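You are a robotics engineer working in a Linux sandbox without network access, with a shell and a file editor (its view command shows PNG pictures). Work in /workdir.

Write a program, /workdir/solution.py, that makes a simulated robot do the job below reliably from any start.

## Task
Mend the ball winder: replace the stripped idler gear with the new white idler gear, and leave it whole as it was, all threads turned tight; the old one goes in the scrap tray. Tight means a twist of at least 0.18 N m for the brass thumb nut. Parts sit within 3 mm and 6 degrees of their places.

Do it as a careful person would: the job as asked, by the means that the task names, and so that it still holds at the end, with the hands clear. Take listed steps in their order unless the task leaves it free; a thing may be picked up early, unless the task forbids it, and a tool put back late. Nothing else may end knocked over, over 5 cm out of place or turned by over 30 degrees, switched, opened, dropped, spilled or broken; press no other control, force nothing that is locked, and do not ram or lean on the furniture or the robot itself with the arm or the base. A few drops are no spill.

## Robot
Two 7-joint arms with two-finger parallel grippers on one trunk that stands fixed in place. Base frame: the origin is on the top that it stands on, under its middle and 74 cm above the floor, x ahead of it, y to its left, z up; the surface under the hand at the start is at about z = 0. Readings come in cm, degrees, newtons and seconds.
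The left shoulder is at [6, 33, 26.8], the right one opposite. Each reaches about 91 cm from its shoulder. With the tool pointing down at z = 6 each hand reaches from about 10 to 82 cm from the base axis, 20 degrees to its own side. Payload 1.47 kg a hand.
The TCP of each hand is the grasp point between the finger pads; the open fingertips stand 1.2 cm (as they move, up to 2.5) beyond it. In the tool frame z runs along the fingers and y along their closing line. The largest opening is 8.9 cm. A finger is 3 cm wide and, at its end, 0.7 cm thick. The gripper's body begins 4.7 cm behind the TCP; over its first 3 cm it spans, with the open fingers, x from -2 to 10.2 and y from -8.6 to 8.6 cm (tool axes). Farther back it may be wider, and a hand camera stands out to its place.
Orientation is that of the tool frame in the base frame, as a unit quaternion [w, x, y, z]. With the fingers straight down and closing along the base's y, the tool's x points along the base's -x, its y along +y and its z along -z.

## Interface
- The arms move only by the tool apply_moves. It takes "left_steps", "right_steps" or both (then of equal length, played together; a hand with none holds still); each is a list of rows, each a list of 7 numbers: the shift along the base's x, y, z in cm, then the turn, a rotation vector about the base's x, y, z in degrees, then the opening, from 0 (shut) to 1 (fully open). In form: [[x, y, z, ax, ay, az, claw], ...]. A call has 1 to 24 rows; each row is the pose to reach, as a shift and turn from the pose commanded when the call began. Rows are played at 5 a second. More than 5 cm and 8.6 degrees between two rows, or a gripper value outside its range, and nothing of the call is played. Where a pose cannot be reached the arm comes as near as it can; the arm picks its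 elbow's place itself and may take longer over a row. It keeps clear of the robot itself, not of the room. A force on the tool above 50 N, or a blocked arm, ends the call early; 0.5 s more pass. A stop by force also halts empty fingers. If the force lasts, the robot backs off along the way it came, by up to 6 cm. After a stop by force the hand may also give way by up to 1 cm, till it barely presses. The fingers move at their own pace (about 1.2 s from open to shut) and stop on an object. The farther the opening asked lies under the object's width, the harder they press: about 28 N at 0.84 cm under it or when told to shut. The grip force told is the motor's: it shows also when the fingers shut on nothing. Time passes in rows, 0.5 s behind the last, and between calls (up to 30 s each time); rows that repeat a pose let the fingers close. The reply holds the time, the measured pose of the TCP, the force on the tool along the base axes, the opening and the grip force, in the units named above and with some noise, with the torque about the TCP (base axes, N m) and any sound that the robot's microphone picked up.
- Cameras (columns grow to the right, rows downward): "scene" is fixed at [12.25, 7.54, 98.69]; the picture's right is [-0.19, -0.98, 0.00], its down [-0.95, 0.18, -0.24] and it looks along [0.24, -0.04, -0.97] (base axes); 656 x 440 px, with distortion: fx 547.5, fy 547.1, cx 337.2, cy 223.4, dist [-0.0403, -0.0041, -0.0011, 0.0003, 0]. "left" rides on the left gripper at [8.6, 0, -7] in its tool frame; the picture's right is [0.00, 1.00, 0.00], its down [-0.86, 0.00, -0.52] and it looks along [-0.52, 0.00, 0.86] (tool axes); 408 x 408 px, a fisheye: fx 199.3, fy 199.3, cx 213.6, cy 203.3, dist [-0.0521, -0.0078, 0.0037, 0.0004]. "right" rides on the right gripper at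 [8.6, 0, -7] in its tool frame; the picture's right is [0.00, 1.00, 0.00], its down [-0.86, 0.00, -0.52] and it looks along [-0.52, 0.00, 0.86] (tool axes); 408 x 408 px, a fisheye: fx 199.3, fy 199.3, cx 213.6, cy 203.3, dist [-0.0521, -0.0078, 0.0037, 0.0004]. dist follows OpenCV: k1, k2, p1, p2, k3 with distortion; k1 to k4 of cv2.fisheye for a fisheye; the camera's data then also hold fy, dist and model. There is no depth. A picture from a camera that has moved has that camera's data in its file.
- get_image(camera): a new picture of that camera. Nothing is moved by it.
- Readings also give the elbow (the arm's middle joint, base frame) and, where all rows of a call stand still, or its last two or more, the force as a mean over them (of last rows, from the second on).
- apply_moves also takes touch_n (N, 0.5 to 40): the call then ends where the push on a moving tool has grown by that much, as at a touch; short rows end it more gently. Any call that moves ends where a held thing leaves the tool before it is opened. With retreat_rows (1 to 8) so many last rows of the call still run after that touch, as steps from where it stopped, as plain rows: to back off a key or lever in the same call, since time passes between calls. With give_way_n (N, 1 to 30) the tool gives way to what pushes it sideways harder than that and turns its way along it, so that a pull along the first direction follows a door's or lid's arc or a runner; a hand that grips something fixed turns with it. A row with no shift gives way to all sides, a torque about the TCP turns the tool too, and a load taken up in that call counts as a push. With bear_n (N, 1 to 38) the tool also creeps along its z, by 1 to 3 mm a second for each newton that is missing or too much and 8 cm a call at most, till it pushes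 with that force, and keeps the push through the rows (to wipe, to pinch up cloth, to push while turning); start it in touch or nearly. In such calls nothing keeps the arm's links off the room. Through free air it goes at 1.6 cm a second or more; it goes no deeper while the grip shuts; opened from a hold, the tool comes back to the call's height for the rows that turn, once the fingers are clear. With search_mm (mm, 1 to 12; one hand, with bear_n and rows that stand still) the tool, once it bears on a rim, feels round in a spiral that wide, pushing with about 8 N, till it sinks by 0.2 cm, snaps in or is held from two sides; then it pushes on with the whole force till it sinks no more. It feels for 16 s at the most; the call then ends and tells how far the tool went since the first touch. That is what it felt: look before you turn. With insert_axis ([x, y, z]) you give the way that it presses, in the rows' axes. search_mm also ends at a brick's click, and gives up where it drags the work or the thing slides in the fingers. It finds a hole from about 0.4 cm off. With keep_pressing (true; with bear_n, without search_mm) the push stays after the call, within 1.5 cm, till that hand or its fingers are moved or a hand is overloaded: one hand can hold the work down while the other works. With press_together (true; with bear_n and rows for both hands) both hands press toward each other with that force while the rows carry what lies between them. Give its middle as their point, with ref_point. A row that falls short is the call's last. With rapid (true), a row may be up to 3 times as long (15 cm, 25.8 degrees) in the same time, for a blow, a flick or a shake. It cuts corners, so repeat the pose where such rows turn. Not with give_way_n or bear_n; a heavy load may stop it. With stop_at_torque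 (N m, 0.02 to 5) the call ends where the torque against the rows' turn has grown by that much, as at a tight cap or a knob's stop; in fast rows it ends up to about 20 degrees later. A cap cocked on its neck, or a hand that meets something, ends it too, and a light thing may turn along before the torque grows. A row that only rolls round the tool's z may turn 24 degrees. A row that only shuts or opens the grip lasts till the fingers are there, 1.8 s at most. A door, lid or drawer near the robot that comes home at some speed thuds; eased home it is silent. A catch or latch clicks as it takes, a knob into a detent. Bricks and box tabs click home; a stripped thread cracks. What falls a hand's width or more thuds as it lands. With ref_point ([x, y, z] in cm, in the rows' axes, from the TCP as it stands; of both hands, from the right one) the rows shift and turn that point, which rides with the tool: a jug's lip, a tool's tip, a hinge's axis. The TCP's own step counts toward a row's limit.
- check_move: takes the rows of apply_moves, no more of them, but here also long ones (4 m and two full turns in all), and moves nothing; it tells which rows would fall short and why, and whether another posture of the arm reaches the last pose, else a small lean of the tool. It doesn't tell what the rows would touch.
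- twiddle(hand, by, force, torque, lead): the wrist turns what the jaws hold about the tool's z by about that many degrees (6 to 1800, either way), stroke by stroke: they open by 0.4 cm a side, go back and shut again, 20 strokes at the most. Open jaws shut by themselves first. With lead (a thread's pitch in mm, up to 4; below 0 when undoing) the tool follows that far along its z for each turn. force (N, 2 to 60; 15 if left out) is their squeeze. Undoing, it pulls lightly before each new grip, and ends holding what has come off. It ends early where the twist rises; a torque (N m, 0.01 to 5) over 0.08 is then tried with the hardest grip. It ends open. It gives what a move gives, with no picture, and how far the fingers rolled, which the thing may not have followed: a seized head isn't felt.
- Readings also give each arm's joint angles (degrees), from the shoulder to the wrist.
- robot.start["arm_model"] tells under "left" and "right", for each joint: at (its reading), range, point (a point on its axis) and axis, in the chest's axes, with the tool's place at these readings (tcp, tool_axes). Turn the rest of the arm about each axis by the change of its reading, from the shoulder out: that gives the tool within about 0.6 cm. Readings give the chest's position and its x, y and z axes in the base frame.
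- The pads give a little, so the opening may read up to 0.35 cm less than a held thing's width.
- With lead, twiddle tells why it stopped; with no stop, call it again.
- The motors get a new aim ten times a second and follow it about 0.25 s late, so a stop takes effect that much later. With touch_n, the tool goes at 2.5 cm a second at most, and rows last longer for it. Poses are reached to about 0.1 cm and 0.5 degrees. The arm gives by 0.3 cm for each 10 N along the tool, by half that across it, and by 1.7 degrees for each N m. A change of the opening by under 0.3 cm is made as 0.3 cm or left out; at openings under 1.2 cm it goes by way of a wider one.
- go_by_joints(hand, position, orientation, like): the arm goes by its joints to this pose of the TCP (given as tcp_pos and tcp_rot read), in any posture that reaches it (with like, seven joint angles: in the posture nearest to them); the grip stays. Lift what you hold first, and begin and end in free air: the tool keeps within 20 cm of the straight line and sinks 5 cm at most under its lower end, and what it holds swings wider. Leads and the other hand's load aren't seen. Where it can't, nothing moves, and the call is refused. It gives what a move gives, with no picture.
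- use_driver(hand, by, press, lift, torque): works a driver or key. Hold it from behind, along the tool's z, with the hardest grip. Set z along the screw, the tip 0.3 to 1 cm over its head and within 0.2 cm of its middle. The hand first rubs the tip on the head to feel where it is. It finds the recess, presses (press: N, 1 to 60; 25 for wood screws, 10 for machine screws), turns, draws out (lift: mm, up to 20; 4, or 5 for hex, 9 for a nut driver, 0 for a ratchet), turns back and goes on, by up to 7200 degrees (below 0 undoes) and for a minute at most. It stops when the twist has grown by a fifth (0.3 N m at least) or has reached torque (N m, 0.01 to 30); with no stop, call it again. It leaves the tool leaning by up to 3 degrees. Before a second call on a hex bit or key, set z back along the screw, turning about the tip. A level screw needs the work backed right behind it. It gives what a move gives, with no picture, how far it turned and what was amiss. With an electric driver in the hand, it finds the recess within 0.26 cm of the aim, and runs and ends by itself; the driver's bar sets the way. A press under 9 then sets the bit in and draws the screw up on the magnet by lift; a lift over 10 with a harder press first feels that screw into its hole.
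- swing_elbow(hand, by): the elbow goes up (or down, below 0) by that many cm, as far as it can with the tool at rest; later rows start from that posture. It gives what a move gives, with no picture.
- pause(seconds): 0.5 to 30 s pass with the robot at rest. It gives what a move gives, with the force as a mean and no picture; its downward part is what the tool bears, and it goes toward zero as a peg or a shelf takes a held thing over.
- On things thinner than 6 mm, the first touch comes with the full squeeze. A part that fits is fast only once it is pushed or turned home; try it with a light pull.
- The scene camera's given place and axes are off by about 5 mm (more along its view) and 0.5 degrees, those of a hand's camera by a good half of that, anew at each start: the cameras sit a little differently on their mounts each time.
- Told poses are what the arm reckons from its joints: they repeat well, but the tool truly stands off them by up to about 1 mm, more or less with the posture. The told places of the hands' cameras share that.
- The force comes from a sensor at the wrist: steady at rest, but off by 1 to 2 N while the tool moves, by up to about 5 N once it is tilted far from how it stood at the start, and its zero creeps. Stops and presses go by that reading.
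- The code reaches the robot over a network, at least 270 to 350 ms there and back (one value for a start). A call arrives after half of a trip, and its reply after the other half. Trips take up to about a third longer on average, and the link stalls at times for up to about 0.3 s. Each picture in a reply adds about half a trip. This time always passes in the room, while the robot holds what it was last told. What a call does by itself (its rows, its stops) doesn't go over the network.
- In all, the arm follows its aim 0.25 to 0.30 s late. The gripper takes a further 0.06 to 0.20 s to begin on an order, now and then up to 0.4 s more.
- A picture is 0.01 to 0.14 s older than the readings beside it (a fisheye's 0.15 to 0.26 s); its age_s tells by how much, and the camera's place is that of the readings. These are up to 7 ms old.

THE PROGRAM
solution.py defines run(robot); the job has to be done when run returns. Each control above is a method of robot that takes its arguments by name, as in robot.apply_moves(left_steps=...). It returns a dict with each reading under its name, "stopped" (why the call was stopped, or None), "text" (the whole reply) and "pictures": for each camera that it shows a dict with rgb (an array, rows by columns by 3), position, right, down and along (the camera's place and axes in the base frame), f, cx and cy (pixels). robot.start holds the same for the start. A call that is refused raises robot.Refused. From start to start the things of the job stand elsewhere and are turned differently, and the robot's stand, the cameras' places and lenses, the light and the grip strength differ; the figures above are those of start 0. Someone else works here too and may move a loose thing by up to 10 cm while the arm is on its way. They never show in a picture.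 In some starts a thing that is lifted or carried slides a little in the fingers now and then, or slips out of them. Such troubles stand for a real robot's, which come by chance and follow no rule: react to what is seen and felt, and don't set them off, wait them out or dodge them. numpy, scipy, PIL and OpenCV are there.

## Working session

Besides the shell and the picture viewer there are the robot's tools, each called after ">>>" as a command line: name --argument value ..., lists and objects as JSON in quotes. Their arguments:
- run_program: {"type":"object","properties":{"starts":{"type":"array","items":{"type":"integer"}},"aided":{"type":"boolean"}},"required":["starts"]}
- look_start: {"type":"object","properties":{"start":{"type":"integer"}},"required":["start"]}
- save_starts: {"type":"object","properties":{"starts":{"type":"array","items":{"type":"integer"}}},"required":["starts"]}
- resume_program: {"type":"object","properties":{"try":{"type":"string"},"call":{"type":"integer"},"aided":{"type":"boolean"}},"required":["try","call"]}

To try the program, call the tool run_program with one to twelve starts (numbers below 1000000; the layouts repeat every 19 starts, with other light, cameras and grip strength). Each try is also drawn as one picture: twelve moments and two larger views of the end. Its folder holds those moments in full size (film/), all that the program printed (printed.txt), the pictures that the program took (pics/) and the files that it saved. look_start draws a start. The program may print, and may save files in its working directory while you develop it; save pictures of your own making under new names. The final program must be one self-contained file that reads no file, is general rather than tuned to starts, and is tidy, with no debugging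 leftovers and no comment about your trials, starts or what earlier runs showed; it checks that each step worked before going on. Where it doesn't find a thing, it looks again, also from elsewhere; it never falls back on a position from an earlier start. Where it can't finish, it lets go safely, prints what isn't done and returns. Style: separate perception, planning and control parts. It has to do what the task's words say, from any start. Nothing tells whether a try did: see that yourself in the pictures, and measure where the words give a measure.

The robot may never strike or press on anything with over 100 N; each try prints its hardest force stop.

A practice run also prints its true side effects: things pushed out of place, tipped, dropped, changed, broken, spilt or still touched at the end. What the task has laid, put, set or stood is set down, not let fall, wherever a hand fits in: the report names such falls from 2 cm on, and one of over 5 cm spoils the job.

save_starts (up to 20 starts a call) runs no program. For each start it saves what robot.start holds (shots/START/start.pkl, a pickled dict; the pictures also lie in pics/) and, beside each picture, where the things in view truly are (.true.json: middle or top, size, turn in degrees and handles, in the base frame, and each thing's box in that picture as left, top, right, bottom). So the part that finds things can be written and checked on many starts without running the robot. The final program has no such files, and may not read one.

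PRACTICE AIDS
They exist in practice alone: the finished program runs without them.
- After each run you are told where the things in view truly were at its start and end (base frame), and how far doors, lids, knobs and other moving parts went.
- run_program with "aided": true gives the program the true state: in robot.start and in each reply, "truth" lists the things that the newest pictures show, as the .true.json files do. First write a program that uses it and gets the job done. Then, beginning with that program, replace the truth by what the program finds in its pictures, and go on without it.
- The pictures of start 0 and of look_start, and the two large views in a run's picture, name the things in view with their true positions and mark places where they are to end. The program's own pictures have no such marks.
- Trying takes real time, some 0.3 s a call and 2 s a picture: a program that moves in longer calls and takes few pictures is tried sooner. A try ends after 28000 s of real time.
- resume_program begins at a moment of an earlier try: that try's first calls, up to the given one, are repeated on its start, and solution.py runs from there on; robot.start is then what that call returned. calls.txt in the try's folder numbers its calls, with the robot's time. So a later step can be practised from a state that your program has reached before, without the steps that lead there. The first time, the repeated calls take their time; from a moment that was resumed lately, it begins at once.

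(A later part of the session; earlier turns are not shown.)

```bash
cd /workdir; ls; wc -l src/*.py; cat src/68_fitter.py
```

```text
__pycache__
dev
pics
runs
shots
solution.py
src
start0
tmp
   132 src/00_head.py
   134 src/10_shapes.py
   120 src/15_parts.py
   120 src/20_view.py
   111 src/25_fit.py
    82 src/30_find.py
   119 src/32_fallen.py
   239 src/35_scene.py
   157 src/50_plan.py
   229 src/55_planner.py
   125 src/60_arm.py
   347 src/65_hand.py
   160 src/68_fitter.py
   189 src/70_job.py
  2264 total
# ----------------------------------------------------------------------------
# Control: working on the winder
# ----------------------------------------------------------------------------

STROKE = 11 * ROLL_PER_ROW
THREAD_PITCH = 0.1
LEAD_PER_STROKE = THREAD_PITCH * STROKE / 360
TIGHT_TORQUE = 0.27
SNAP_FORCES = (23, 27, 31)


class Fitter(Hand):
    """A hand that takes the winder's parts off and puts them on."""

    def pick(self, part):
        """Takes a part, from its seat or from wherever it is."""
        grasp = self.planner.grasp(part)
        grasp = self.reach_from_above(part, grasp) if grasp else self.reach_aslant(part)
        if part.seated and part.solids is NUT:
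            self.unscrew(part, grasp)
        else:
            self.close_on(part, grasp)
            if grasp.plain and not part.seated:
                self.scene.confirm(part, self.look())
        self.take_hold(part, grasp)
        self.lift_out()

    def fit(self):
        """Puts the held part on its seat, makes it fast, and looks whether it is home."""
        part = self.held
        self.thread_on()
        if part.solids is NUT:
            self.screw_home()
        else:
            self.ease_off()
            self.leave_seated()
            self.release()
            if part.button:
                self.snap_home(part)
        self.inspect(part)

    def leave_seated(self):
        self.held.seated, self.held = True, None
        self.scene.put_winder(self.scene.base.pose)

    def inspect(self, part):
        for turn in (0, -math.copysign(90, self.arm.wrist)):
            if turn:
                self.travel(self.planner.lookout(part.pose.p, self.arm.pose.facing + turn, self.arm.pose.p[2]))
            view = self.look()
            if self.scene.follow_winder([view], part) and self.scene.sits_home(part, view):
                return
        if part.solids is not NUT:
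            part.seated, part.lost = False, True
        raise Setback(f"the {part.name} is not home")

    def seating(self):
        """The tool's pose that holds the part on its seat; for a nut, with the wrist wound up for a stroke."""
        arm, part = self.arm, self.held
        seat = self.scene.seat_of(part)
        if part.solids is NUT:
            swing = self.planner.bearing(seat.p) - self.planner.bearing(arm.pose.p)
            facing = arm.pose.facing + swing + STROKE / 2 - arm.wrist
            seat = seat.upright(facing - (seat @ self.grip.inverse()).facing)
        return seat @ self.grip.inverse()

    def rests_on_perch(self):
        part = self.held
        return part.pose.p[2] - self.scene.seat_of(part).p[2] < part.perch + 0.3

    def thread_on(self):
        """Lowers the held part over its pins till it rests at its perch."""
        part = self.held
        for _ in range(3):
            self.travel(self.seating().raised(part.entry))
            for near in (False, True):
                if near:
                    self.feel_to(self.seating().raised(part.entry), pace=0.5)
                view = self.look()
                self.check_grip(view)
                if not self.scene.follow_winder([view]) and not near:
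                    self.orient()
                    self.travel(self.seating().raised(part.entry))
                self.move(self.seating().level_with(self.arm.pose.p[2]))
            self.feel_to(self.seating().raised(-0.6), pace=0.16)
            self.bear(5, 6 if self.rests_on_perch() else 16, give_way_n=1)
            if not self.rests_on_perch():
                self.bear(8, 4, search_mm=4)
            if self.rests_on_perch():
                return
            self.feel_to(self.seating().raised(part.entry), force=10)
        self.park()
        raise Setback(f"the {part.name} does not go onto its place")

    def ease_off(self):
        self.bear(1, 6, give_way_n=1)

    def snaps_under(self, force):
        """Presses so hard and eases off. Tells whether something snapped in and did not pop out again."""
        self.bear(force, 10, give_way_n=2)
        snapped = self.arm.heard("snap")
        self.ease_off()
        return snapped and not self.arm.heard("pop")

    def snap_home(self, part):
        """Presses on the part with the tips of the shut fingers, harder each time, till it snaps in."""
        touch = Pose(part.pose.p + (part.button + fingertip(0)) * UP, downward(self.arm.pose.facing))
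        self.move(touch.raised(1.2))
        self.arm.set_opening(0)
        self.feel_to(touch.raised(-0.6), pace=0.16)
        snapped = any(map(self.snaps_under, SNAP_FORCES))
        self.move(touch.raised(1.2), pace=0.4)
        self.arm.set_opening(part.gap)
        if not snapped:
            raise Setback(f"the {part.name} does not snap home")

    def wind_wrist(self, angle):
        self.arm.screw(angle - self.arm.wrist)

    def unscrew(self, nut, grasp):
        """Turns the nut between the open fingers off its stud, stroke by stroke, till a light pull lifts it."""
        arm = self.arm
        for stroke in range(13):
            self.wind_wrist(-STROKE / 2)
            height = nut.hold + min(stroke * LEAD_PER_STROKE, nut.perch)
            self.move(Pose(nut.pose.p + height * UP, downward(arm.pose.facing)))
            self.close_on(nut, grasp)
            if not arm.screw(STROKE, LEAD_PER_STROKE):
                raise Setback(f"the {nut.name} cannot be turned")
            top = arm.pose
            if stroke >= 6:
                if self.feel_to(top.raised(0.7), pace=0.1, force=4):
                    nut.pose = nut.pose.level_with(arm.pose.p[2] - nut.hold)
                    return
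                self.move(top)
            arm.set_opening(nut.width + 1.1)
        raise Setback(f"the {nut.name} does not come off its stud")

    def screw_home(self):
        """Runs the nut that rests on its stud down, stroke by stroke, and tightens it."""
        arm, nut = self.arm, self.held
        self.leave_seated()
        top = at_height(arm.pose.p, nut.pose.p[2] + nut.perch + nut.hold)
        for stroke in range(1, 8):
            self.close_on(nut, self.grasp)
            running = arm.screw(-STROKE, -LEAD_PER_STROKE, stop_at_torque=0.1)
            arm.set_opening(nut.width + 1.1)
            if not running and stroke < 5:
                raise Setback(f"the {nut.name} binds before it is down")
            self.wind_wrist(STROKE / 2)
            self.move(Pose(top - stroke * LEAD_PER_STROKE * UP, downward(arm.pose.facing)))
            if not running:
                break
        for _ in range(2):
            arm.twiddle(by=540, force=20, torque=TIGHT_TORQUE, lead=10 * THREAD_PITCH)
            if "rose to the torque" in arm.reply["text"]:
                return self.release()
        raise Setback(f"the {nut.name} does not get tight")
```

```bash
cd /workdir; cat src/70_job.py; cat dev/build.sh
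```

```text
# ----------------------------------------------------------------------------
# Control: the job
# ----------------------------------------------------------------------------

ATTEMPTS = 12


class Repair:
    """The steps of the job in their order; each can be taken up again from whatever state a setback left."""

    def __init__(self, robot):
        self.robot = robot
        self.scene = Scene()
        self.hands = [Fitter(Arm(robot, side), self.scene) for side in ("right", "left")]
        self.wide_views = [hand.arm.view(Pose(), robot.start["pictures"][hand.arm.side]) for hand in self.hands]

    def steps(self):
        scene = self.scene
        return [
            ("finding the winder", self.find_winder),
            ("measuring the winder", self.measure_winder),
            *((f"finding the {thing.name}", self.find, thing) for thing in (scene.new_gear, scene.tray)),
            *((f"taking off the {part.name}", self.take_off, part)
              for part in (scene.cone, scene.crank, *scene.nuts, scene.cover)),
            ("scrapping the stripped gear", self.scrap, scene.old_gear),
            *((f"fitting the {part.name}", self.fit, part)
              for part in (scene.new_gear, scene.cover, *scene.nuts, scene.crank, scene.cone)),
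            ("checking the scrap tray", self.check_tray),
        ]

    def run(self):
        steps = self.steps()
        while steps and self.attempt(*steps[0]):
            steps.pop(0)
        for hand in self.hands:
            self.attempt("clearing the hands", self.clear, hand)
        print("Not done: " + "; ".join(step[0] for step in steps) if steps else "The winder is mended.")

    def attempt(self, name, action, *things):
        for _ in range(ATTEMPTS):
            try:
                for hand in self.hands:
                    hand.get_free()
                action(*things)
                return True
            except (Setback, self.robot.Refused) as trouble:
                print(f"While {name}: {trouble}")
        return False

    # Sharing the work between the hands

    def hand_for(self, point):
        """Of the hands that cover a point, the one nearer to the winder; if none does, the one nearer to it."""
        able = [hand for hand in self.hands if hand.planner.covers(point)]
        aim = self.scene.base.pose.p if able else point
        return min(able or self.hands, key=lambda hand: hand.planner.distance(aim))

    def make_way(self, hand):
        """The other hand puts down what it holds and steps aside."""
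        for other in self.hands:
            if other is not hand:
                if other.held:
                    other.park(hand)
                other.rest()

    def use(self, hand):
        self.make_way(hand)
        if not hand.oriented:
            hand.orient()
        return hand

    def hand_at(self, thing):
        return self.use(self.hand_for(thing.pose.p))

    # Finding

    def find_winder(self):
        """Finds the winder in the first pictures, or else from other places high over the board."""
        places = [(hand, y) for hand in self.hands for y in (hand.arm.shoulder[1], hand.arm.shoulder[1] / 2)]
        while not self.scene.find_winder(self.wide_views):
            if not places:
                raise Setback("the winder is nowhere to be seen")
            hand, y = places.pop(0)
            hand.travel(Pose([36, y, 34], downward(math.copysign(90, y))))
            self.wide_views.append(hand.look())

    def measure_winder(self):
        scene, hand = self.scene, self.hand_for(self.scene.base.pose.p)
        self.make_way(hand)
        views = hand.survey()
        scene.measure_board(self.wide_views)
        for view in (*views, *self.wide_views):
            scene.judge_light(view)
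        scene.measure_crank(views)

    def find(self, thing):
        """Finds a thing that stands on the board, and measures it from close by."""
        scene = self.scene
        if not thing.pose:
            any(scene.search(thing, view, scene.base.pose.p, 50, enough=0.5) for view in self.wide_views)
        for spot in scene.search_spots(thing):
            if self.use(self.hand_for(spot)).find_standing(thing, spot):
                return
        raise Setback(f"the {thing.name} is nowhere to be seen")

    def recover(self, wanted):
        """Finds the parts that have slipped or been knocked over; only the wanted one has to turn up."""
        for part in sorted(self.scene.parts, key=lambda part: part is not wanted):
            if part.lost:
                spots = self.scene.search_spots(part)[:None if part is wanted else 1]
                found = any(self.use(self.hand_for(spot)).find_fallen(part, spot) for spot in spots)
                if part is wanted and not found:
                    raise Setback(f"the {part.name} is nowhere to be seen")
                part.lost = False

    # Taking apart and putting together

    def grab(self, part):
        """Gets the part into either hand, in any grip, and returns that hand."""
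        for hand in self.hands:
            if hand.held is part:
                return self.use(hand)
            if hand.held:
                hand.park()
        self.recover(part)
        hand = self.hand_at(part)
        hand.pick(part)
        return hand

    def take(self, part, taker):
        """Gets the part into that hand in the plain grip, standing it up or handing it over on the way."""
        for _ in range(ATTEMPTS):
            hand = self.grab(part)
            if hand is taker and hand.grasp.plain:
                return
            hand.park(taker)
        raise Setback(f"the {part.name} cannot be taken the right way up")

    def take_off(self, part):
        """Leaves the part standing on a free spot of the board."""
        if part.seated:
            self.make_room(part)
        if not any(self.grab(part).park(self.hand_for(self.scene.base.pose.p)) for _ in range(ATTEMPTS)):
            raise Setback(f"the {part.name} does not stay standing")

    def make_room(self, part):
        obstacle = self.hand_for(self.scene.base.pose.p).planner.obstacle(part)
        if obstacle:
            self.take_off(obstacle)

    def scrap(self, gear):
        """Stands the gear in the tray, unless it has been seen there."""
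        scene = self.scene
        for _ in range(ATTEMPTS):
            if scene.tray.lost:
                self.find(scene.tray)
            if gear.lost:
                self.recover(gear)
            if scene.in_tray(gear) and not any(hand.held for hand in self.hands):
                return
            if gear.seated:
                self.make_room(gear)
            hand = self.hand_for(scene.tray.pose.p)
            self.take(gear, hand)
            hand.set_down(lambda: hand.planner.scrapping(gear, hand.grip), holder=scene.tray)
            scene.measure_tray(hand.look())
        raise Setback(f"the {gear.name} does not stay in the tray")

    def check_tray(self):
        scene = self.scene
        hand = self.hand_at(scene.tray)
        scene.measure_tray(hand.look_at(scene.tray.pose.p, hand.arm.pose.facing, LOOK_HEIGHT))
        self.scrap(scene.old_gear)

    def fit(self, part):
        self.make_room(part)
        hand = self.hand_for(self.scene.base.pose.p)
        self.take(part, hand)
        hand.fit()

    def clear(self, hand):
        if hand.held:
            hand.park()
        hand.rise(CLEAR_HEIGHT)
        hand.rest()


def run(robot):
    Repair(robot).run()
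#!/bin/bash
cd /workdir
if [ "$1" = final ]; then cat src/*.py > solution.py; else cat src/*.py dev/wrap.py "$@" > solution.py; fi
python3 -m py_compile solution.py && wc -l solution.py
```

```bash
cd /workdir; cat src/00_head.py src/15_parts.py src/20_view.py src/25_fit.py
```

```text
"""Mend the ball winder: strip it, swap the idler gear, and build it up again.

Lengths are in cm, angles in degrees, forces in N; places are in the base frame.
"""
import contextlib
import functools
import itertools
import math
from dataclasses import dataclass

import cv2
import numpy as np
from scipy.ndimage import gaussian_filter, map_coordinates, maximum_filter
from scipy.optimize import least_squares
from scipy.spatial.transform import Rotation


# ----------------------------------------------------------------------------
# Geometry
# ----------------------------------------------------------------------------

UP = np.array([0.0, 0.0, 1.0])


def rotation(vector):
    return Rotation.from_rotvec(np.asarray(vector, float), degrees=True).as_matrix()


def rotation_vector(matrix):
    return Rotation.from_matrix(matrix).as_rotvec(degrees=True)


def about_z(angle):
    return rotation([0, 0, angle])


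def wrap(angle, period=360.0):
    return (angle + period / 2) % period - period / 2


def heading(vector):
    return math.degrees(math.atan2(vector[1], vector[0]))


def norm(vector):
    return float(np.linalg.norm(vector))


def unit(vectors):
    return vectors / np.maximum(np.linalg.norm(vectors, axis=-1, keepdims=True), 1e-9)


def at_height(point, z):
    return np.array([point[0], point[1], z], float)


def shortest_turn(a, b):
    """The smallest rotation that takes the direction a to the direction b."""
    axis = np.cross(a, b)
    angle = math.degrees(math.atan2(norm(axis), float(np.dot(a, b))))
    return rotation(unit(axis) * angle)


def span(limit, step):
    count = round(limit / step)
    return np.arange(-count, count + 1) * step


def outwards(limit, step):
    """The values of a span, the smallest first."""
    return sorted(span(limit, step), key=abs)


def nearest_first(origin, length, width, step, point):
    """The spots of a grid round an origin, by their distance from a point."""
    x, y = np.meshgrid(span(length, step), span(width, step))
    spots = origin(np.c_[x.ravel(), y.ravel(), np.zeros(x.size)])
    return spots[np.argsort(np.linalg.norm((spots - point)[:, :2], axis=1), kind="stable")]


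def downward(facing, lean=0.0):
    """The tool pointing down with its camera side towards a heading; lean swings the fingertips that way."""
    return about_z(facing) @ np.diag([1.0, -1.0, -1.0]) @ rotation([0, lean, 0])


class Pose:
    """A rigid placement: position p and rotation matrix R."""

    def __init__(self, p=(0, 0, 0), R=None):
        self.p = np.array(p, float)
        self.R = np.eye(3) if R is None else np.array(R, float)

    def __matmul__(self, other):
        return Pose(self.p + self.R @ other.p, self.R @ other.R)

    def __call__(self, points):
        return np.asarray(points, float) @ self.R.T + self.p

    def inverse(self):
        return Pose(-self.R.T @ self.p, self.R.T)

    def shifted(self, shift):
        return Pose(self.p + shift, self.R)

    def raised(self, height):
        return self.shifted(height * UP)

    def level_with(self, z):
        return Pose(at_height(self.p, z), self.R)

    def nudged(self, step):
        """Shifted by step[:3] and turned about its own origin by step[3:]."""
        return Pose(self.p + step[:3], rotation(step[3:]) @ self.R)

    def upright(self, turn=0.0):
        """Stood level at the same place, and turned about the vertical."""
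        return Pose(self.p, about_z(turn) @ shortest_turn(self.R[:, 2], UP) @ self.R)

    @property
    def yaw(self):
        return heading(self.R[:, 0])

    @property
    def tilt(self):
        return math.degrees(math.acos(np.clip(self.R[2, 2], -1, 1)))

    @property
    def facing(self):
        """Of a tool: the heading of its camera side."""
        return heading(self.R[:, 1]) + 90


BOARD_TOP = 0.9
FULL_OPENING = 8.87

# Each shape has its origin in the middle of its foot. The base's x runs towards the crank.
STUD_X, SPINDLE_X, PIN_X = 10.2, 4.2, -1.0
BASE = (
    Block(-11.9, 11.9, -4.73, 4.73, 0.35, 1.58, colour="blue"),
    Round(1.74, 2.63, 3.44, x=SPINDLE_X), Round(1.74, 2.63, 1.47, x=-SPINDLE_X),
    Round(1.58, 3.64, 0.26, x=PIN_X),
    *(solid for side in (-1, 1) for solid in (
        Round(1.58, 3.92, 1.0, x=side * STUD_X, colour="blue"), Round(3.92, 5.72, 0.23, x=side * STUD_X),
        Round(2.63, 4.72, 0.89, x=side * SPINDLE_X), Round(4.72, 6.04, 0.35, x=side * SPINDLE_X))),
)
BOARD = (Block(-45, 45, -18, 18, -0.2, 0, opaque=False),)
TRAY = (Block(-6, 6, -4.5, 4.5, 1.8, 1.97, colour="grey", opaque=False),)
TRAY_FLOOR = 0.4
TRAY_WALLS = (Block(-6, 6, -4.5, 4.5, 0, TRAY_FLOOR), *(Block(x, x + 0.5, -4.5, 4.5, 0, 2) for x in (-6, 5.5)),
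              *(Block(-6, 6, y, y + 0.5, 0, 2) for y in (-4.5, 4)))
NUT = (Round(0, 0.47, 0.78, bore=0.35, colour="brass"), Round(0.47, 1.55, 1.27, bore=0.35, colour="brass"))
COVER = (Block(-11.8, 11.8, -2.7, 2.7, 1.0, 1.55, colour="glass", opaque=False,
               holes=((-STUD_X, 0, 0.37), (-SPINDLE_X, 0, 1.0), (SPINDLE_X, 0, 1.0), (STUD_X, 0, 0.37))),)
COVER_WITH_LIPS = (Block(-11.8, 11.8, -2.7, 2.7, 0, 1.55),)
CRANK = (Round(0, 2.32, 1.58, colour="red"), Block(-4.37, -1.4, -0.7, 0.7, 1.82, 2.32, colour="red"),
         Round(2.32, 3.8, 0.45, 0.85, x=-3.68, rims=(0,)), Round(3.8, 4.85, 0.85, 0.5, x=-3.68, rims=(1,)))
CONE = (Round(0, 1.85, 1.04), Round(1.85, 2.0, 2.92, colour="cream"),
        Round(2.0, 8.4, 1.88, 1.57, rims=(0,), colour="cream"), Round(8.4, 8.7, 1.57, 1.31, rims=(1,)))


def gear_solids(colour):
    return Round(0, 0.95, 1.8, bore=0.39, colour=colour), Round(0.95, 2.05, 0.89, bore=0.39, colour=colour)


def fingertip(opening):
    """How far the fingertips stand beyond the TCP."""
    return float(np.interp(opening, [2.6, 3.5, 4.5, 5.5, 7.0, FULL_OPENING], [2.5, 2.45, 2.38, 2.2, 1.87, 1.2]))


def hand_solids(opening):
    """The fingers and the palm in the tool frame."""
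    tip, inner = fingertip(opening), opening / 2
    solids = [Block(-2.3, 2.3, -6, 6, -12, -4.7)]
    for thickness, z0, z1 in ((0.8, -1.8, 0), (1.6, -3.6, -1.5), (3.0, -6, -3.4), (5.0, -8, -5.6)):
        for side in (-1, 1):
            y0, y1 = sorted((side * inner, side * (inner + thickness)))
            solids.append(Block(-1.5, 1.5, y0, y1, tip + z0, tip + z1))
    return tuple(solids)


@dataclass(eq=False)
class Thing:
    """Something on the board. It looks the same after a turn by period, which is 0 if it is round."""
    name: str
    solids: tuple
    period: float
    pose: Pose = None
    lost: bool = False

    @property
    def body(self):
        return Body(self.solids, self.pose)

    @property
    def shape(self):
        return Body(self.solids, Pose())

    @property
    def bulk(self):
        """The room that it takes up."""
        return Body({TRAY: TRAY_WALLS, COVER: COVER_WITH_LIPS}.get(self.solids, self.solids), self.pose)

    @property
    def colour(self):
        return next(solid.colour for solid in self.solids if solid.colour)

    @property
    def yaw_spread(self):
        return 30 / np.abs(self.shape.cloud()[:, 0]).max() if self.period else 0.0


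@dataclass(eq=False)
class Part(Thing):
    """A part of the winder that the hand moves."""
    seat: Pose = None     # its place in the frame of the base
    hold: float = 0.0     # height of the TCP over its foot in the plain grip from above
    width: float = 0.0    # what the jaws close on
    band: tuple = ()      # between which heights over its foot the jaws can take it
    steady: float = 0.0   # the tilt from which it falls back onto its foot
    perch: float = 0.0    # how far over its seat it rests before it is pushed or turned home
    button: float = 0.0   # the height over its foot at which it is pressed, if it snaps on
    entry: float = 1.8    # how far over its seat it is clear of the pins
    seated: bool = True

    @property
    def gap(self):
        """The opening with which the fingers come and go."""
        return self.width + 1.6

    @property
    def waist(self):
        return sum(self.band) / 2


def winder_parts():
    """The cone, the crank, both nuts, the cover, the stripped gear and the white one."""
    gear = dict(period=0, seat=Pose([PIN_X, 0, 1.7]), hold=2.65, width=3.45, band=(0.2, 0.8), steady=45, entry=2.5)
    nut = dict(solids=NUT, period=0, hold=2.75, width=2.5, band=(0.7, 1.3), steady=20, perch=0.54)
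    return [
        Part("cone", CONE, 0, seat=Pose([-SPINDLE_X, 0, 4.8]), hold=7.3, width=3.45, band=(4.9, 5.9), steady=5,
             perch=0.12, button=8.7),
        Part("crank", CRANK, 360, seat=Pose([SPINDLE_X, 0, 4.8]), hold=2.9, width=3.2, band=(0.6, 1.9), steady=15,
             perch=0.12, button=2.32),
        Part("nut by the crank", seat=Pose([STUD_X, 0, 4.5]), **nut),
        Part("nut by the cone", seat=Pose([-STUD_X, 0, 4.5]), **nut),
        Part("cover", COVER, 180, seat=Pose([0, 0, 2.9]), hold=2.45, width=5.4, band=(0.3, 1.3), steady=40,
             entry=2.7),
        Part("stripped gear", gear_solids("brass"), **gear),
        Part("white gear", gear_solids("white"), seated=False, **gear),
    ]


# ----------------------------------------------------------------------------
# Perception: pictures and edge fitting
# ----------------------------------------------------------------------------

EDGE_STRENGTH = 10.0
THROUGH_GLASS = 0.72
MOUNT_SPREAD = np.array([0.3, 0.3, 0.4, 0.4, 0.4, 0.4])


class View:
    """One picture of a hand camera, with the hand that hides part of it."""

    def __init__(self, picture, hand, mount):
        self.told = Pose(picture["position"], np.c_[picture["right"], picture["down"], picture["along"]])
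        self.mount = mount
        self.hand = hand
        self.focal = np.array([picture["f"], picture["fy"]])
        self.centre = np.array([picture["cx"], picture["cy"]])
        self.distortion = np.array(picture["dist"], float)
        self.image = cv2.GaussianBlur(picture["rgb"].astype(np.float32), (0, 0), 0.7)
        self.board_colour = np.array([105.0, 85.0, 60.0])
        light = cv2.GaussianBlur(self.image.mean(axis=2), (0, 0), 8)
        self.relief = self.image * (130 / (30 + light))[..., None]
        down, across = np.gradient(self.relief, axis=(0, 1))
        self.structure = np.stack([across * across, 2 * across * down, down * down], axis=-1).sum(axis=2)

    @property
    def camera(self):
        return self.told @ self.mount

    def project(self, points, camera=None):
        local = (camera or self.camera).inverse()(points)
        off = np.maximum(np.hypot(local[..., 0], local[..., 1]), 1e-9)
        angle = np.arctan2(off, local[..., 2])
        bent = angle * (1 + sum(k * angle ** (2 * i + 2) for i, k in enumerate(self.distortion)))
        bent = np.where(angle < 1.3, bent, angle)
        return self.centre + self.focal * local[..., :2] * (bent / off)[..., None]

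    def frames(self, pixels):
        """Which pixels lie well inside the round picture."""
        size = np.array(self.image.shape[1::-1])
        return ((np.linalg.norm(pixels - self.centre, axis=-1) < 0.475 * size[0])
                & np.all((pixels > 5) & (pixels < size - 6), axis=-1))

    def sees(self, points, bodies, clearly=False):
        """Which points lie in the picture with no body, nor the hand, in front; clearly: not even one of glass."""
        seen = self.frames(self.project(points))
        eye = self.camera.p
        for body in [*bodies, self.hand]:
            local, local_eye = body.pose.inverse()(points), body.pose.inverse()(eye)
            margin = 0.08 if body is self.hand else -0.02
            for solid in body.solids:
                if solid.opaque or clearly and solid.colour == "glass":
                    seen[seen] = ~hides(solid, local[seen], local_eye, margin)
        return seen

    def mask(self, bodies, margin=2):
        """A picture that is 1 where the bodies stand."""
        mask = np.zeros(self.image.shape[:2], np.float32)
        for body in bodies:
            for solid in body.solids:
                pixels = np.clip(self.project(body.pose(solid.corners())), -999, 999)
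                cv2.fillConvexPoly(mask, cv2.convexHull(np.round(pixels).astype(np.int32)), 1)
        return cv2.dilate(mask, np.ones((2 * margin + 1,) * 2)) if margin else mask

    def outline(self, bodies, others, spacing=0.25):
        """The edge points of the bodies that are in sight, and their tangents."""
        parts = [body.edges(self.camera.p, spacing) for body in bodies]
        points, tangents = (np.concatenate(column) for column in zip(*parts))
        seen = self.sees(points, [*bodies, *others])
        return points[seen], tangents[seen]

    def normals(self, points, tangents):
        along = unit(self.project(points + 0.02 * tangents) - self.project(points))
        return np.stack([-along[..., 1], along[..., 0]], axis=-1)

    def edge_response(self, pixels, normals):
        """From 0 to 1: how clearly the picture changes across each normal."""
        x, y = normals.T
        energy = np.sum(sample(self.structure, pixels) * np.c_[x * x, x * y, y * y], axis=-1)
        strength = np.sqrt(np.maximum(energy, 0))
        return strength / (strength + EDGE_STRENGTH)

    def find_edges(self, pixels, normals, reach):
        """The offset and the strength of the likeliest edge along each normal."""
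        offsets = np.arange(-reach - 1, reach + 1.01, 0.5)
        along = normals[:, None, ::-1] * (1, -1)
        spots = pixels[:, None] + offsets[:, None] * normals[:, None]
        profile = sum(sample(self.relief, spots + k * along) for k in (-1, 0, 1)) / 3
        slope = np.linalg.norm(profile[:, 2:] - profile[:, :-2], axis=-1)
        offsets = offsets[1:-1]
        left, middle, right = slope[:, :-2], slope[:, 1:-1], slope[:, 2:]
        peaks = middle * (middle >= left) * (middle > right)
        best = np.argmax(peaks * np.exp(-(offsets[1:-1] / reach) ** 2), axis=1)
        left, middle, right, peak = (a[np.arange(len(best)), best] for a in (left, middle, right, peaks))
        fine = 0.25 * (left - right) / np.minimum(left - 2 * middle + right, -1e-6)
        return offsets[1:-1][best] + np.clip(fine, -0.25, 0.25), peak


def sample(image, pixels):
    flat = pixels.reshape(-1, 2)
    planes = image.reshape(*image.shape[:2], -1)
    values = [map_coordinates(planes[..., k], flat.T[::-1], order=1, mode="nearest") for k in range(planes.shape[2])]
    return np.stack(values, axis=-1).reshape(pixels.shape[:-1] + image.shape[2:])


def hides(solid, points, eye, margin):
    """Whether the solid stands between each point and the eye."""
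    low, high = solid.box()
    ray = eye - points
    ray = np.where(np.abs(ray) < 1e-9, 1e-9, ray)
    a, b = (low - margin - points) / ray, (high + margin - points) / ray
    enter = np.maximum(np.minimum(a, b).max(axis=1), 0.004)
    leave = np.minimum(np.maximum(a, b).min(axis=1), 1)
    hidden = enter < leave
    steps = enter[hidden, None] + (leave - enter)[hidden, None] * np.linspace(0.02, 0.98, 16)
    hidden[hidden] = solid.holds(points[hidden, None] + steps[..., None] * ray[hidden, None], margin).any(axis=1)
    return hidden


def fit_edges(bodies, views, others, spread, axes=None, mount_spread=None, reaches=(3, 2, 1.5, 1.5)):
    """Moves the bodies as one so that their edges fall on those of the pictures.

    spread tells how far the first body may be off: three shifts and three turns, in the
    given axes. With mount_spread the place of the camera on its mount is fitted too.
    Returns the pose of the first body.
    """
    axes = np.eye(3) if axes is None else axes
    start, first_mount = bodies[0].pose, views[0].mount
    spread = np.r_[spread, np.zeros(6) if mount_spread is None else mount_spread]
    free = np.flatnonzero(spread)

    def unpack(state):
        return start.nudged(np.r_[axes @ state[:3], axes @ state[3:6]]), first_mount @ Pose().nudged(state[6:])

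    state = np.zeros(12)
    for reach in reaches:
        pose = unpack(state)[0]
        moved = moved_together(bodies, pose)
        rows, misses, weights = [], [], []
        for view in views:
            points, tangents = view.outline(moved, others)
            pixels, normals = view.project(points), view.normals(points, tangents)
            offsets, strengths = view.find_edges(pixels, normals, reach)
            columns = []
            for index in free:
                varied, varied_mount = unpack(state + 1e-3 * np.eye(12)[index])
                shifted = view.project((varied @ pose.inverse())(points), view.told @ varied_mount)
                columns.append(np.sum((shifted - pixels) * normals, axis=1) / 1e-3)
            rows.append(np.stack(columns, axis=1))
            misses.append(offsets)
            weights.append(strengths ** 2 / (strengths ** 2 + EDGE_STRENGTH ** 2))
        state[free] += robust_step(np.concatenate(rows), np.concatenate(misses), np.concatenate(weights),
                                   state[free], spread[free], reach / 3)
        for view in views:
            view.mount = unpack(state)[1]
    return unpack(state)[0]


def robust_step(rows, misses, weights, state, spread, scale):
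    """A least-squares step that plays down stray edges and keeps near the prior."""
    step = np.zeros(len(state))
    for width in scale * np.array([4, 2, 1, 1, 1]):
        trust = weights / (1 + ((misses - rows @ step) / width) ** 2) ** 2
        step = np.linalg.solve((rows.T * trust) @ rows + np.diag(spread ** -2.0),
                               rows.T @ (trust * misses) - state / spread ** 2)
    return step


def align(bodies, views, others, steps, axes=None, doubt=0.001):
    """Tries the steps (shifts and turns in the given axes) and returns the pose whose edges suit best.

    doubt is the share of its score that a pose loses for each cm, or each 10 degrees, of its step.
    """
    axes = np.eye(3) if axes is None else axes
    start = bodies[0].pose
    steps = np.array(list(itertools.product(*steps)), float)
    shifts = steps[:, :3] @ axes.T
    turns = rotation(steps[:, 3:] @ axes.T)
    score = np.zeros(len(steps))
    for view in views:
        points, tangents = view.outline(bodies, others)
        every = 1 + len(points) // 250
        points, tangents = points[::every], tangents[::every]
        moved = start.p + shifts[:, None] + (points - start.p) @ turns.transpose(0, 2, 1)
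        score += view.edge_response(view.project(moved), view.normals(points, tangents)).sum(axis=1)
    best = np.argmax(score * (1 - doubt * np.linalg.norm(steps * (1, 1, 1, 0.1, 0.1, 0.1), axis=1)))
    return Pose(start.p + shifts[best], turns[best] @ start.R)


def moved_together(bodies, pose):
    motion = pose @ bodies[0].pose.inverse()
    return [bodies[0].at(pose), *(body.at(motion @ body.pose) for body in bodies[1:])]


def edge_match(bodies, views, others):
    """The share of the edges in sight that the pictures show, and their count. Fewer are expected through glass."""
    hits, expected = [], 0.0
    for view in views:
        points, tangents = view.outline(bodies, others)
        offsets, strengths = view.find_edges(view.project(points), view.normals(points, tangents), 2.5)
        hits.extend(ramp(np.abs(offsets), 1.5, 0.8) * ramp(strengths, 3, 7))
        expected += np.where(view.sees(points, [*bodies, *others], clearly=True), 1, THROUGH_GLASS).sum()
    return (sum(hits) / expected if hits else 0.0), len(hits)


def calibrate(bodies, views, others):
    """Finds the camera's true place on its mount and the pose of the bodies from several sides."""
    points = bodies[0].pose.inverse()(np.concatenate([body.cloud()[::40] for body in bodies]))
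    seen = []
    for view in views:
        pose = align(bodies, [view], others, [span(1.4, 0.2), span(1.4, 0.2), [0], [0], [0], span(4, 2)])
        pose = align(moved_together(bodies, pose), [view], others,
                     [span(0.3, 0.1), span(0.3, 0.1), span(0.9, 0.3), [0], [0], span(1, 0.5)])
        pose = fit_edges(moved_together(bodies, pose), [view], others, [0.5, 0.5, 0.5, 0.7, 0.7, 1])
        seen.append(view.project(pose(points)))

    def unpack(state):
        return pose.nudged(np.r_[state[:2], BOARD_TOP - pose.p[2], 0, 0, 0]).upright(state[2]), Pose().nudged(state[3:])

    def misses(state):
        placed, mount = unpack(state)
        return np.concatenate([(view.project(placed(points), view.told @ mount) - pixels).ravel()
                               for view, pixels in zip(views, seen)] + [state[3:] / MOUNT_SPREAD])

    placed, mount = unpack(least_squares(misses, np.zeros(9)).x)
    for view in views:
        view.mount = mount
    return fit_edges(moved_together(bodies, placed), views, others, [0.3, 0.3, 0, 0, 0, 1], mount_spread=MOUNT_SPREAD)
```

```bash
cd /workdir; cat src/60_arm.py src/65_hand.py
```

```text
# ----------------------------------------------------------------------------
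# Control: one arm
# ----------------------------------------------------------------------------

ROWS_PER_CALL = 20
TURN_PER_ROW = 8.0
ROLL_PER_ROW = 23.9


class Setback(Exception):
    """A step did not work and may be tried again."""


class OutOfReach(Setback):
    """The arm has come to the end of a joint, or up against the robot itself."""


def step_between(start, end):
    return np.r_[end.p - start.p, rotation_vector(end.R @ start.R.T)]


class Arm:
    """Moves of one arm, by poses in the base frame."""

    def __init__(self, robot, side):
        self.robot, self.side = robot, side
        self.reply, self.stuck = robot.start, False
        self.posture = [*self.reading("joint angles")[:6].tolist(), 0.0]
        self.claw = min(1.0, self.opening / FULL_OPENING)
        model = robot.start["arm_model"][side]
        self.shoulder = np.array(model["point"][0], float) + robot.start["chest position"]
        self.wrist_sense = -np.sign(np.dot(model["axis"][6], model["tool_axes"][2]))

    def reading(self, name):
        return np.array(self.reply[f"{self.side}_{name}"], float)

    @property
    def pose(self):
        return Pose(self.reading("tcp_pos"), Rotation.from_quat(np.roll(self.reading("tcp_rot"), -1)).as_matrix())

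    @property
    def opening(self):
        return float(self.reading("opening"))

    @property
    def wrist(self):
        """The last joint's angle, counted as the tool turns about the vertical."""
        return self.wrist_sense * self.reading("joint angles")[6]

    def heard(self, sound):
        return any(line.startswith("heard") and sound in line for line in self.reply["text"].splitlines())

    def view(self, mount, picture=None):
        picture = picture or self.robot.get_image(camera=self.side)["pictures"][self.side]
        return View(picture, Body(hand_solids(round(self.opening, 1)), self.pose), mount)

    def rows(self, steps):
        return {f"{self.side}_steps": [[*map(float, step), self.claw] for step in steps]}

    def can_reach(self, target):
        """Whether the arm gets to the target by way of a pose above it."""
        steps = [step_between(self.pose, pose) for pose in (target.raised(9), target)]
        return "short" not in self.robot.check_move(**self.rows(steps))["text"]

    def play(self, steps, **options):
        """Plays rows of a shift and a turn. Tells whether they ran to their end."""
        self.reply = self.robot.apply_moves(**self.rows(steps), **options)
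        self.stuck = any(words in self.reply["text"] for words in ("out of reach", "arm near the robot"))
        if self.stuck:
            raise OutOfReach("the hand cannot reach its aim")
        return not self.reply["stopped"]

    def turn_to(self, target):
        """The turn about the vertical that brings the tool to the target and keeps the wrist in range."""
        swing = wrap(heading(target.p - self.shoulder) - heading(self.pose.p - self.shoulder))
        turn = wrap(target.facing - self.pose.facing)
        return min((turn - 360, turn, turn + 360), key=lambda way: abs(self.wrist + way - swing))

    def move(self, target, pace=4.0, turn=None, **options):
        """Goes straight to the target at pace cm a row. Tells whether it got there."""
        start = self.pose
        turn = wrap(target.facing - start.facing) if turn is None else turn
        count = max(1, math.ceil(max(norm(target.p - start.p) / pace, swept_angle(start, target, turn) / TURN_PER_ROW)))
        poses = [between(start, target, turn, i / count) for i in range(count + 1)]
        for first in range(0, count, ROWS_PER_CALL):
            origin, *rest = poses[first:first + 1 + ROWS_PER_CALL]
            if not self.play([step_between(origin, pose) for pose in rest], **options):
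                return False
        return True

    def screw(self, angle, rise=0.0, **options):
        """Turns the tool about its own axis, counter-clockwise from above, while it rises."""
        count = max(1, math.ceil(abs(angle) / ROLL_PER_ROW))
        axis = -self.pose.R[:, 2]
        return self.play([np.r_[axis * rise, axis * angle] * (i + 1) / count for i in range(count)], **options)

    def stay(self, rows, **options):
        return self.play([np.zeros(6)] * rows, **options)

    def aim_opening(self, opening):
        """The fingers go there with the next move."""
        self.claw = min(1.0, opening / FULL_OPENING)

    def set_opening(self, opening):
        self.aim_opening(opening)
        self.stay(2)

    def twiddle(self, **options):
        self.reply = self.robot.twiddle(hand=self.side, **options)
        self.aim_opening(self.opening)

    def unfold(self, target):
        """Goes to the target by its joints, into the posture in which it began."""
        orientation = np.roll(Rotation.from_matrix(target.R).as_quat(), 1)
        self.stuck = False
        self.reply = self.robot.go_by_joints(hand=self.side, position=target.p.tolist(),
                                             orientation=orientation.tolist(), like=self.posture)

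    def right_elbow(self):
        """Brings an elbow that has strayed to one side back over the arm, where the wrist has most room."""
        across = unit(np.cross(UP, self.pose.p - self.shoulder))
        if self.pose.tilt > 170 and abs(across @ (self.reading("elbow") - self.shoulder)) > 17:
            self.reply = self.robot.swing_elbow(hand=self.side, by=25)


# ----------------------------------------------------------------------------
# Control: a hand that looks, takes and puts down
# ----------------------------------------------------------------------------

LOOK_HEIGHT = 12.0
SURVEY_HEIGHT = 18.5
CLEAR_HEIGHT = 28.0
SAG = 2.5  # how much lower a part may hang once it has slid to a thinner place


class Hand:
    """One arm with its camera, and what it holds."""

    def __init__(self, arm, scene):
        self.arm, self.scene = arm, scene
        self.planner = Planner(scene, arm.shoulder)
        self.mount, self.oriented = None, False
        self.held = self.grasp = self.grip = None
        self.misses = []

    # Moving

    def check_hold(self):
        part = self.held
        if part:
            part.pose = self.arm.pose @ self.grip
            if self.arm.opening < 0.8:
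                self.held, part.lost, part.pose = None, True, part.pose.level_with(BOARD_TOP)
                raise Setback(f"the {part.name} slipped out of the fingers")
            if self.grasp.plain and self.arm.opening < self.grasp.width - 0.7:
                self.grasp.plain, self.grip = False, self.grip.shifted(SAG * UP)
                raise Setback(f"the {part.name} hangs askew in the fingers")

    def move(self, target, **options):
        try:
            arrived = self.arm.move(target, **options)
        except OutOfReach:
            self.misses.append(target)
            raise
        if not arrived and self.held:
            self.arm.stay(4)
        self.check_hold()
        if not arrived and "touch_n" not in options:
            self.oriented = False
            raise Setback("the hand was stopped on its way")
        return arrived

    def feel_to(self, target, pace=0.3, force=3.0):
        """Moves gently till the target or a touch. Tells whether it got there."""
        return self.move(target, pace=pace, touch_n=force)

    def bear(self, force, rows, **options):
        self.arm.stay(rows, bear_n=force, **options)
        self.check_hold()

    def rise(self, height):
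        if self.arm.pose.p[2] < height - 0.2:
            self.move(self.arm.pose.level_with(height), pace=1.5)

    def travel(self, target):
        """Goes towards the target; on a longer way the tool stays upright."""
        start = self.arm.pose
        if not alike(start, target, 4.0):
            for end in (start, target):
                if end.tilt < 170:
                    self.pass_over(self.planner.lookout(end.p, end.facing, max(end.p[2], LOOK_HEIGHT)))
        self.pass_over(target)

    def pass_over(self, target):
        """Goes to the target, or as far down towards it as is safe unseen, over all that is in the way."""
        arm = self.arm
        turn = arm.turn_to(target)
        opening = max(arm.opening, arm.claw * FULL_OPENING)
        height = self.planner.travel_height(arm.pose, target, turn, opening, self.held, self.grip)
        self.rise(height)
        arm.right_elbow()
        self.move(target.level_with(max(height, target.p[2])), pace=3.0, turn=turn)
        arm.right_elbow()
        height = max(self.planner.travel_height(target, target, 0, opening, self.held, self.grip), target.p[2])
        if arm.pose.p[2] > height + 0.3:
            self.move(target.level_with(height), pace=1.5)

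    def get_free(self):
        """Opens fingers that are shut but carry nothing, and brings an arm that is stuck back into free air."""
        arm = self.arm
        stuck = arm.stuck
        if not self.held and not arm.claw:
            arm.set_opening(arm.opening + 1.6)
        if stuck:
            home = self.planner.home()
            for distance in (0, 4, 4):
                with contextlib.suppress(OutOfReach):
                    self.feel_to(arm.pose.shifted(distance * unit(home.p - arm.pose.p)), pace=0.5)
                    self.rise(CLEAR_HEIGHT)
                if arm.pose.p[2] > SURVEY_HEIGHT - 2:
                    return arm.unfold(home)

    def untried(self, tool):
        return not any(alike(tool, miss, 3.0, 12) for miss in self.misses)

    def rest(self):
        target = self.planner.resting()
        if not alike(self.arm.pose, target):
            self.rise(SURVEY_HEIGHT)
            self.travel(target)

    # Looking

    def look(self):
        self.check_hold()
        view = self.arm.view(self.mount or Pose())
        self.scene.judge_light(view)
        return view

    def look_at(self, point, facing, height=SURVEY_HEIGHT):
        if not self.held:
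            self.arm.aim_opening(FULL_OPENING)
        with contextlib.suppress(OutOfReach):
            self.travel(self.planner.lookout(point, facing, height))
        return self.look()

    def look_round(self, point, height, ahead=None, aside=120):
        """Views of a point from three sides."""
        ahead = self.planner.bearing(point) if ahead is None else ahead
        first = math.copysign(aside, self.arm.wrist)
        return [self.look_at(point, ahead + turn, height) for turn in (first, 0, -first)]

    def survey(self):
        """Measures the winder from three sides, and with it the place of the camera."""
        scene, base = self.scene, self.scene.base.pose
        self.rise(SURVEY_HEIGHT)
        ahead = min((base.yaw - 90, base.yaw + 90), key=lambda way: abs(wrap(way - self.planner.bearing(base.p))))
        views = self.look_round(base.p, SURVEY_HEIGHT, ahead, 90)
        if not scene.survey(views):
            scene.find_winder(views)
            raise Setback("the winder does not look as it should")
        self.mount, self.oriented = self.mount or views[0].mount, True
        for view in views:
            scene.track_all(view, self.held)
        return views

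    def look_past_cover(self):
        """Measures the winder from either side of it, as the cover in the hand may hide it from above."""
        scene, base = self.scene, self.scene.base.pose
        facing = self.planner.plain_tool(scene.cover, base).facing
        views = [self.look_at(base([0, aside, 0]), facing, LOOK_HEIGHT) for aside in (-11, 11)]
        if not scene.follow_winder(views):
            scene.find_winder(views)
            raise Setback("the winder is not where it stood")
        self.oriented = True

    def orient(self):
        if self.held is self.scene.cover:
            self.look_past_cover()
        else:
            self.survey()

    def follow(self, thing, view):
        """Measures a thing anew; one that is not to be seen near its place counts as lost."""
        if thing in self.scene.winder():
            if not self.scene.follow_winder([view]):
                self.oriented = False
                raise Setback("the winder is not where it stood")
        elif not self.scene.track(thing, view):
            thing.lost = True
            raise Setback(f"the {thing.name} is not where it stood")

    def doubt(self, part):
        """Has a part looked for from all sides before it is tried again."""
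        if part.seated:
            self.oriented = False
        else:
            part.lost = True

    def find_standing(self, thing, spot):
        """Looks from two sides for a thing that stands on the board near a spot."""
        return any(self.scene.search(thing, self.look_at(spot, self.planner.bearing(spot) + turn), spot, 22)
                   for turn in (70, -70))

    def find_fallen(self, part, spot):
        """Looks for a part that may lie any way up near a spot."""
        self.rise(SURVEY_HEIGHT)
        wide_views = self.look_round(spot, SURVEY_HEIGHT)
        size = np.ptp(part.shape.corners(), axis=0)[1:].max()
        for patch in self.scene.patches(part, wide_views, spot)[:3]:
            near_views = self.look_round(patch, max(LOOK_HEIGHT - 1, patch[2] + size / 2 + 5))
            if self.scene.locate(part, patch, wide_views, near_views):
                for view in wide_views:
                    self.scene.track_all(view, part)
                return True
        return False

    # Taking

    def reach_from_above(self, part, grasp):
        """Brings the open fingers round a standing part, measuring it on the way."""
        arm, planner = self.arm, self.planner
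        for trial in range(4):
            hover = grasp.tool
            arm.aim_opening(grasp.gap)
            self.travel(hover.level_with(max(LOOK_HEIGHT, hover.p[2] + 4)))
            view = self.look()
            self.follow(part, view)
            self.scene.track_all(view, part)
            grasp = planner.grasp(part)
            if not grasp:
                raise Setback(f"there is no room for the fingers at the {part.name}")
            if not alike(grasp.tool, hover):
                continue
            arm.aim_opening(grasp.gap)
            self.move(grasp.tool.level_with(arm.pose.p[2]))
            seen = part.pose
            if self.feel_to(grasp.tool, pace=0.5, force=4.0) and (self.sees_between_fingers(part) or trial > 1):
                self.move(Pose(part.pose.p + part.hold * UP, about_z(part.pose.yaw - seen.yaw) @ grasp.tool.R))
                return grasp
            self.rise(grasp.tool.p[2] + 5)
        self.doubt(part)
        raise Setback(f"the fingers do not get round the {part.name}")

    def sees_between_fingers(self, part):
        return self.scene.follow_winder([self.look()]) if part.seated else self.scene.confirm(part, self.look())

    def reach_aslant(self, part):
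        """Brings the open fingers round a part that lies over or stands in a tight place."""
        self.straighten(part.pose.p)
        untried = (grasp for grasp in self.planner.slanted_grasps(part) if self.untried(grasp.tool))
        grasp = next((grasp for grasp in itertools.islice(untried, 60) if self.arm.can_reach(grasp.tool)), None)
        if not grasp:
            self.misses, part.lost = [], True
            self.drag(part)
            raise Setback(f"the fingers cannot get at the {part.name} where it lay")
        self.misses.append(grasp.tool)
        self.arm.aim_opening(grasp.gap)
        self.travel(grasp.tool.raised(2.0))
        if not self.feel_to(grasp.tool, pace=0.15, force=4.0):
            self.rise(grasp.tool.p[2] + 5)
            part.lost = True
            raise Setback(f"the fingers do not get round the {part.name}")
        return grasp

    def drag(self, part):
        """Draws a part into the open with the tips of the shut fingers, if there is a way."""
        way = self.planner.dragging(part)
        if way:
            tool, shift = way
            self.arm.set_opening(0)
            self.travel(tool.raised(1.0))
            if not self.feel_to(tool.raised(-0.6), pace=0.1, force=2.0):
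                self.move(self.arm.pose.shifted(shift), pace=0.4, bear_n=3)
            self.rise(LOOK_HEIGHT)

    def straighten(self, point):
        """Stands the tool upright over a point, with the wrist in the middle of its range."""
        self.travel(self.planner.lookout(point, self.planner.bearing(point), LOOK_HEIGHT))

    def close_on(self, part, grasp):
        self.arm.set_opening(0)
        excess = self.arm.opening - grasp.width
        if excess > 0.45 or excess < (-0.45 if grasp.plain else -0.45 * grasp.width):
            self.arm.set_opening(grasp.gap)
            self.doubt(part)
            raise Setback(f"the fingers missed the {part.name}")

    def take_hold(self, part, grasp):
        self.held, self.grasp, self.grip = part, grasp, self.planner.grip_on(part, self.arm.pose)
        self.misses = []
        part.seated = False
        self.check_hold()

    def lift_out(self):
        """Draws the held part straight up, till it is clear of its pins or of what it lay on."""
        part, scene, start = self.held, self.scene, self.arm.pose
        on_pins = scene.on_pins(part)
        height = scene.seat_of(part).p[2] + part.entry - part.pose.p[2] if on_pins else 1.0
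        if not self.feel_to(start.raised(height), pace=0.1 if on_pins else 0.3, force=20):
            self.move(start, pace=0.5)
            part.seated, part.lost = on_pins, not on_pins
            scene.put_winder(scene.base.pose)
            self.release()
            raise Setback(f"the {part.name} does not come off")

    # Putting down

    def check_grip(self, view):
        self.held.pose = self.scene.pose_in_hand(self.held, view)
        self.grip = self.arm.pose.inverse() @ self.held.pose

    def release(self):
        self.held = None
        self.arm.set_opening(self.grasp.width + (1.6 if self.grasp.plain else 1.2))
        self.move(self.arm.pose.raised(4.0), pace=1.0)

    def set_down(self, plan, holder=None):
        """Sets the held part down where plan() puts the tool, after a look at the place."""
        part, tool = self.held, plan()
        for _ in range(5):
            if not tool:
                break
            hover = tool
            self.travel(hover.raised(3.0))
            view = self.look()
            self.check_grip(view)
            if holder:
                self.follow(holder, view)
            self.scene.track_all(view, part, holder)
            tool = plan()
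            if tool and alike(tool, hover):
                return self.lower(tool)
        raise Setback(f"there is no room for the {part.name}")

    def lower(self, tool):
        part = self.held
        self.move(tool.level_with(self.arm.pose.p[2]))
        self.feel_to(tool.raised(0.6), pace=0.5)
        pace, depth = (0.2, 1.2) if self.grasp.plain else (0.09, 1.2 + SAG)
        amiss = self.feel_to(tool.raised(-depth), pace=pace) or self.arm.pose.p[2] > tool.p[2] + 1.5
        if amiss and len(self.misses) < 2:
            self.misses.append(tool)
            self.rise(self.arm.pose.p[2] + 3)
            self.oriented = False
            raise Setback(f"the {part.name} did not meet its place")
        part.pose = tool @ self.grip
        self.release()

    def park(self, taker=None):
        """Leaves the held part on a free spot of the board. Tells whether it was seen standing there."""
        part, planner, taker = self.held, self.planner, (taker or self).planner
        if not self.grasp.plain:
            self.straighten(part.pose.p)

        def plan():
            tools = planner.parkings(part, self.grip, self.grasp, part.pose.p, taker)
            return next((tool for tool in itertools.islice(tools, 40)
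                         if self.untried(tool) and (self.grasp.plain or self.arm.can_reach(tool))), None)

        self.set_down(plan)
        part.lost, self.misses = True, []
        if self.grasp.plain:
            part.pose = part.pose.upright().level_with(BOARD_TOP)
            part.lost = not self.scene.confirm(part, self.look())
        else:
            self.straighten(part.pose.p)
        if part.lost:
            self.find_fallen(part, part.pose.p)
        return not part.lost and part.pose.tilt < 1
```

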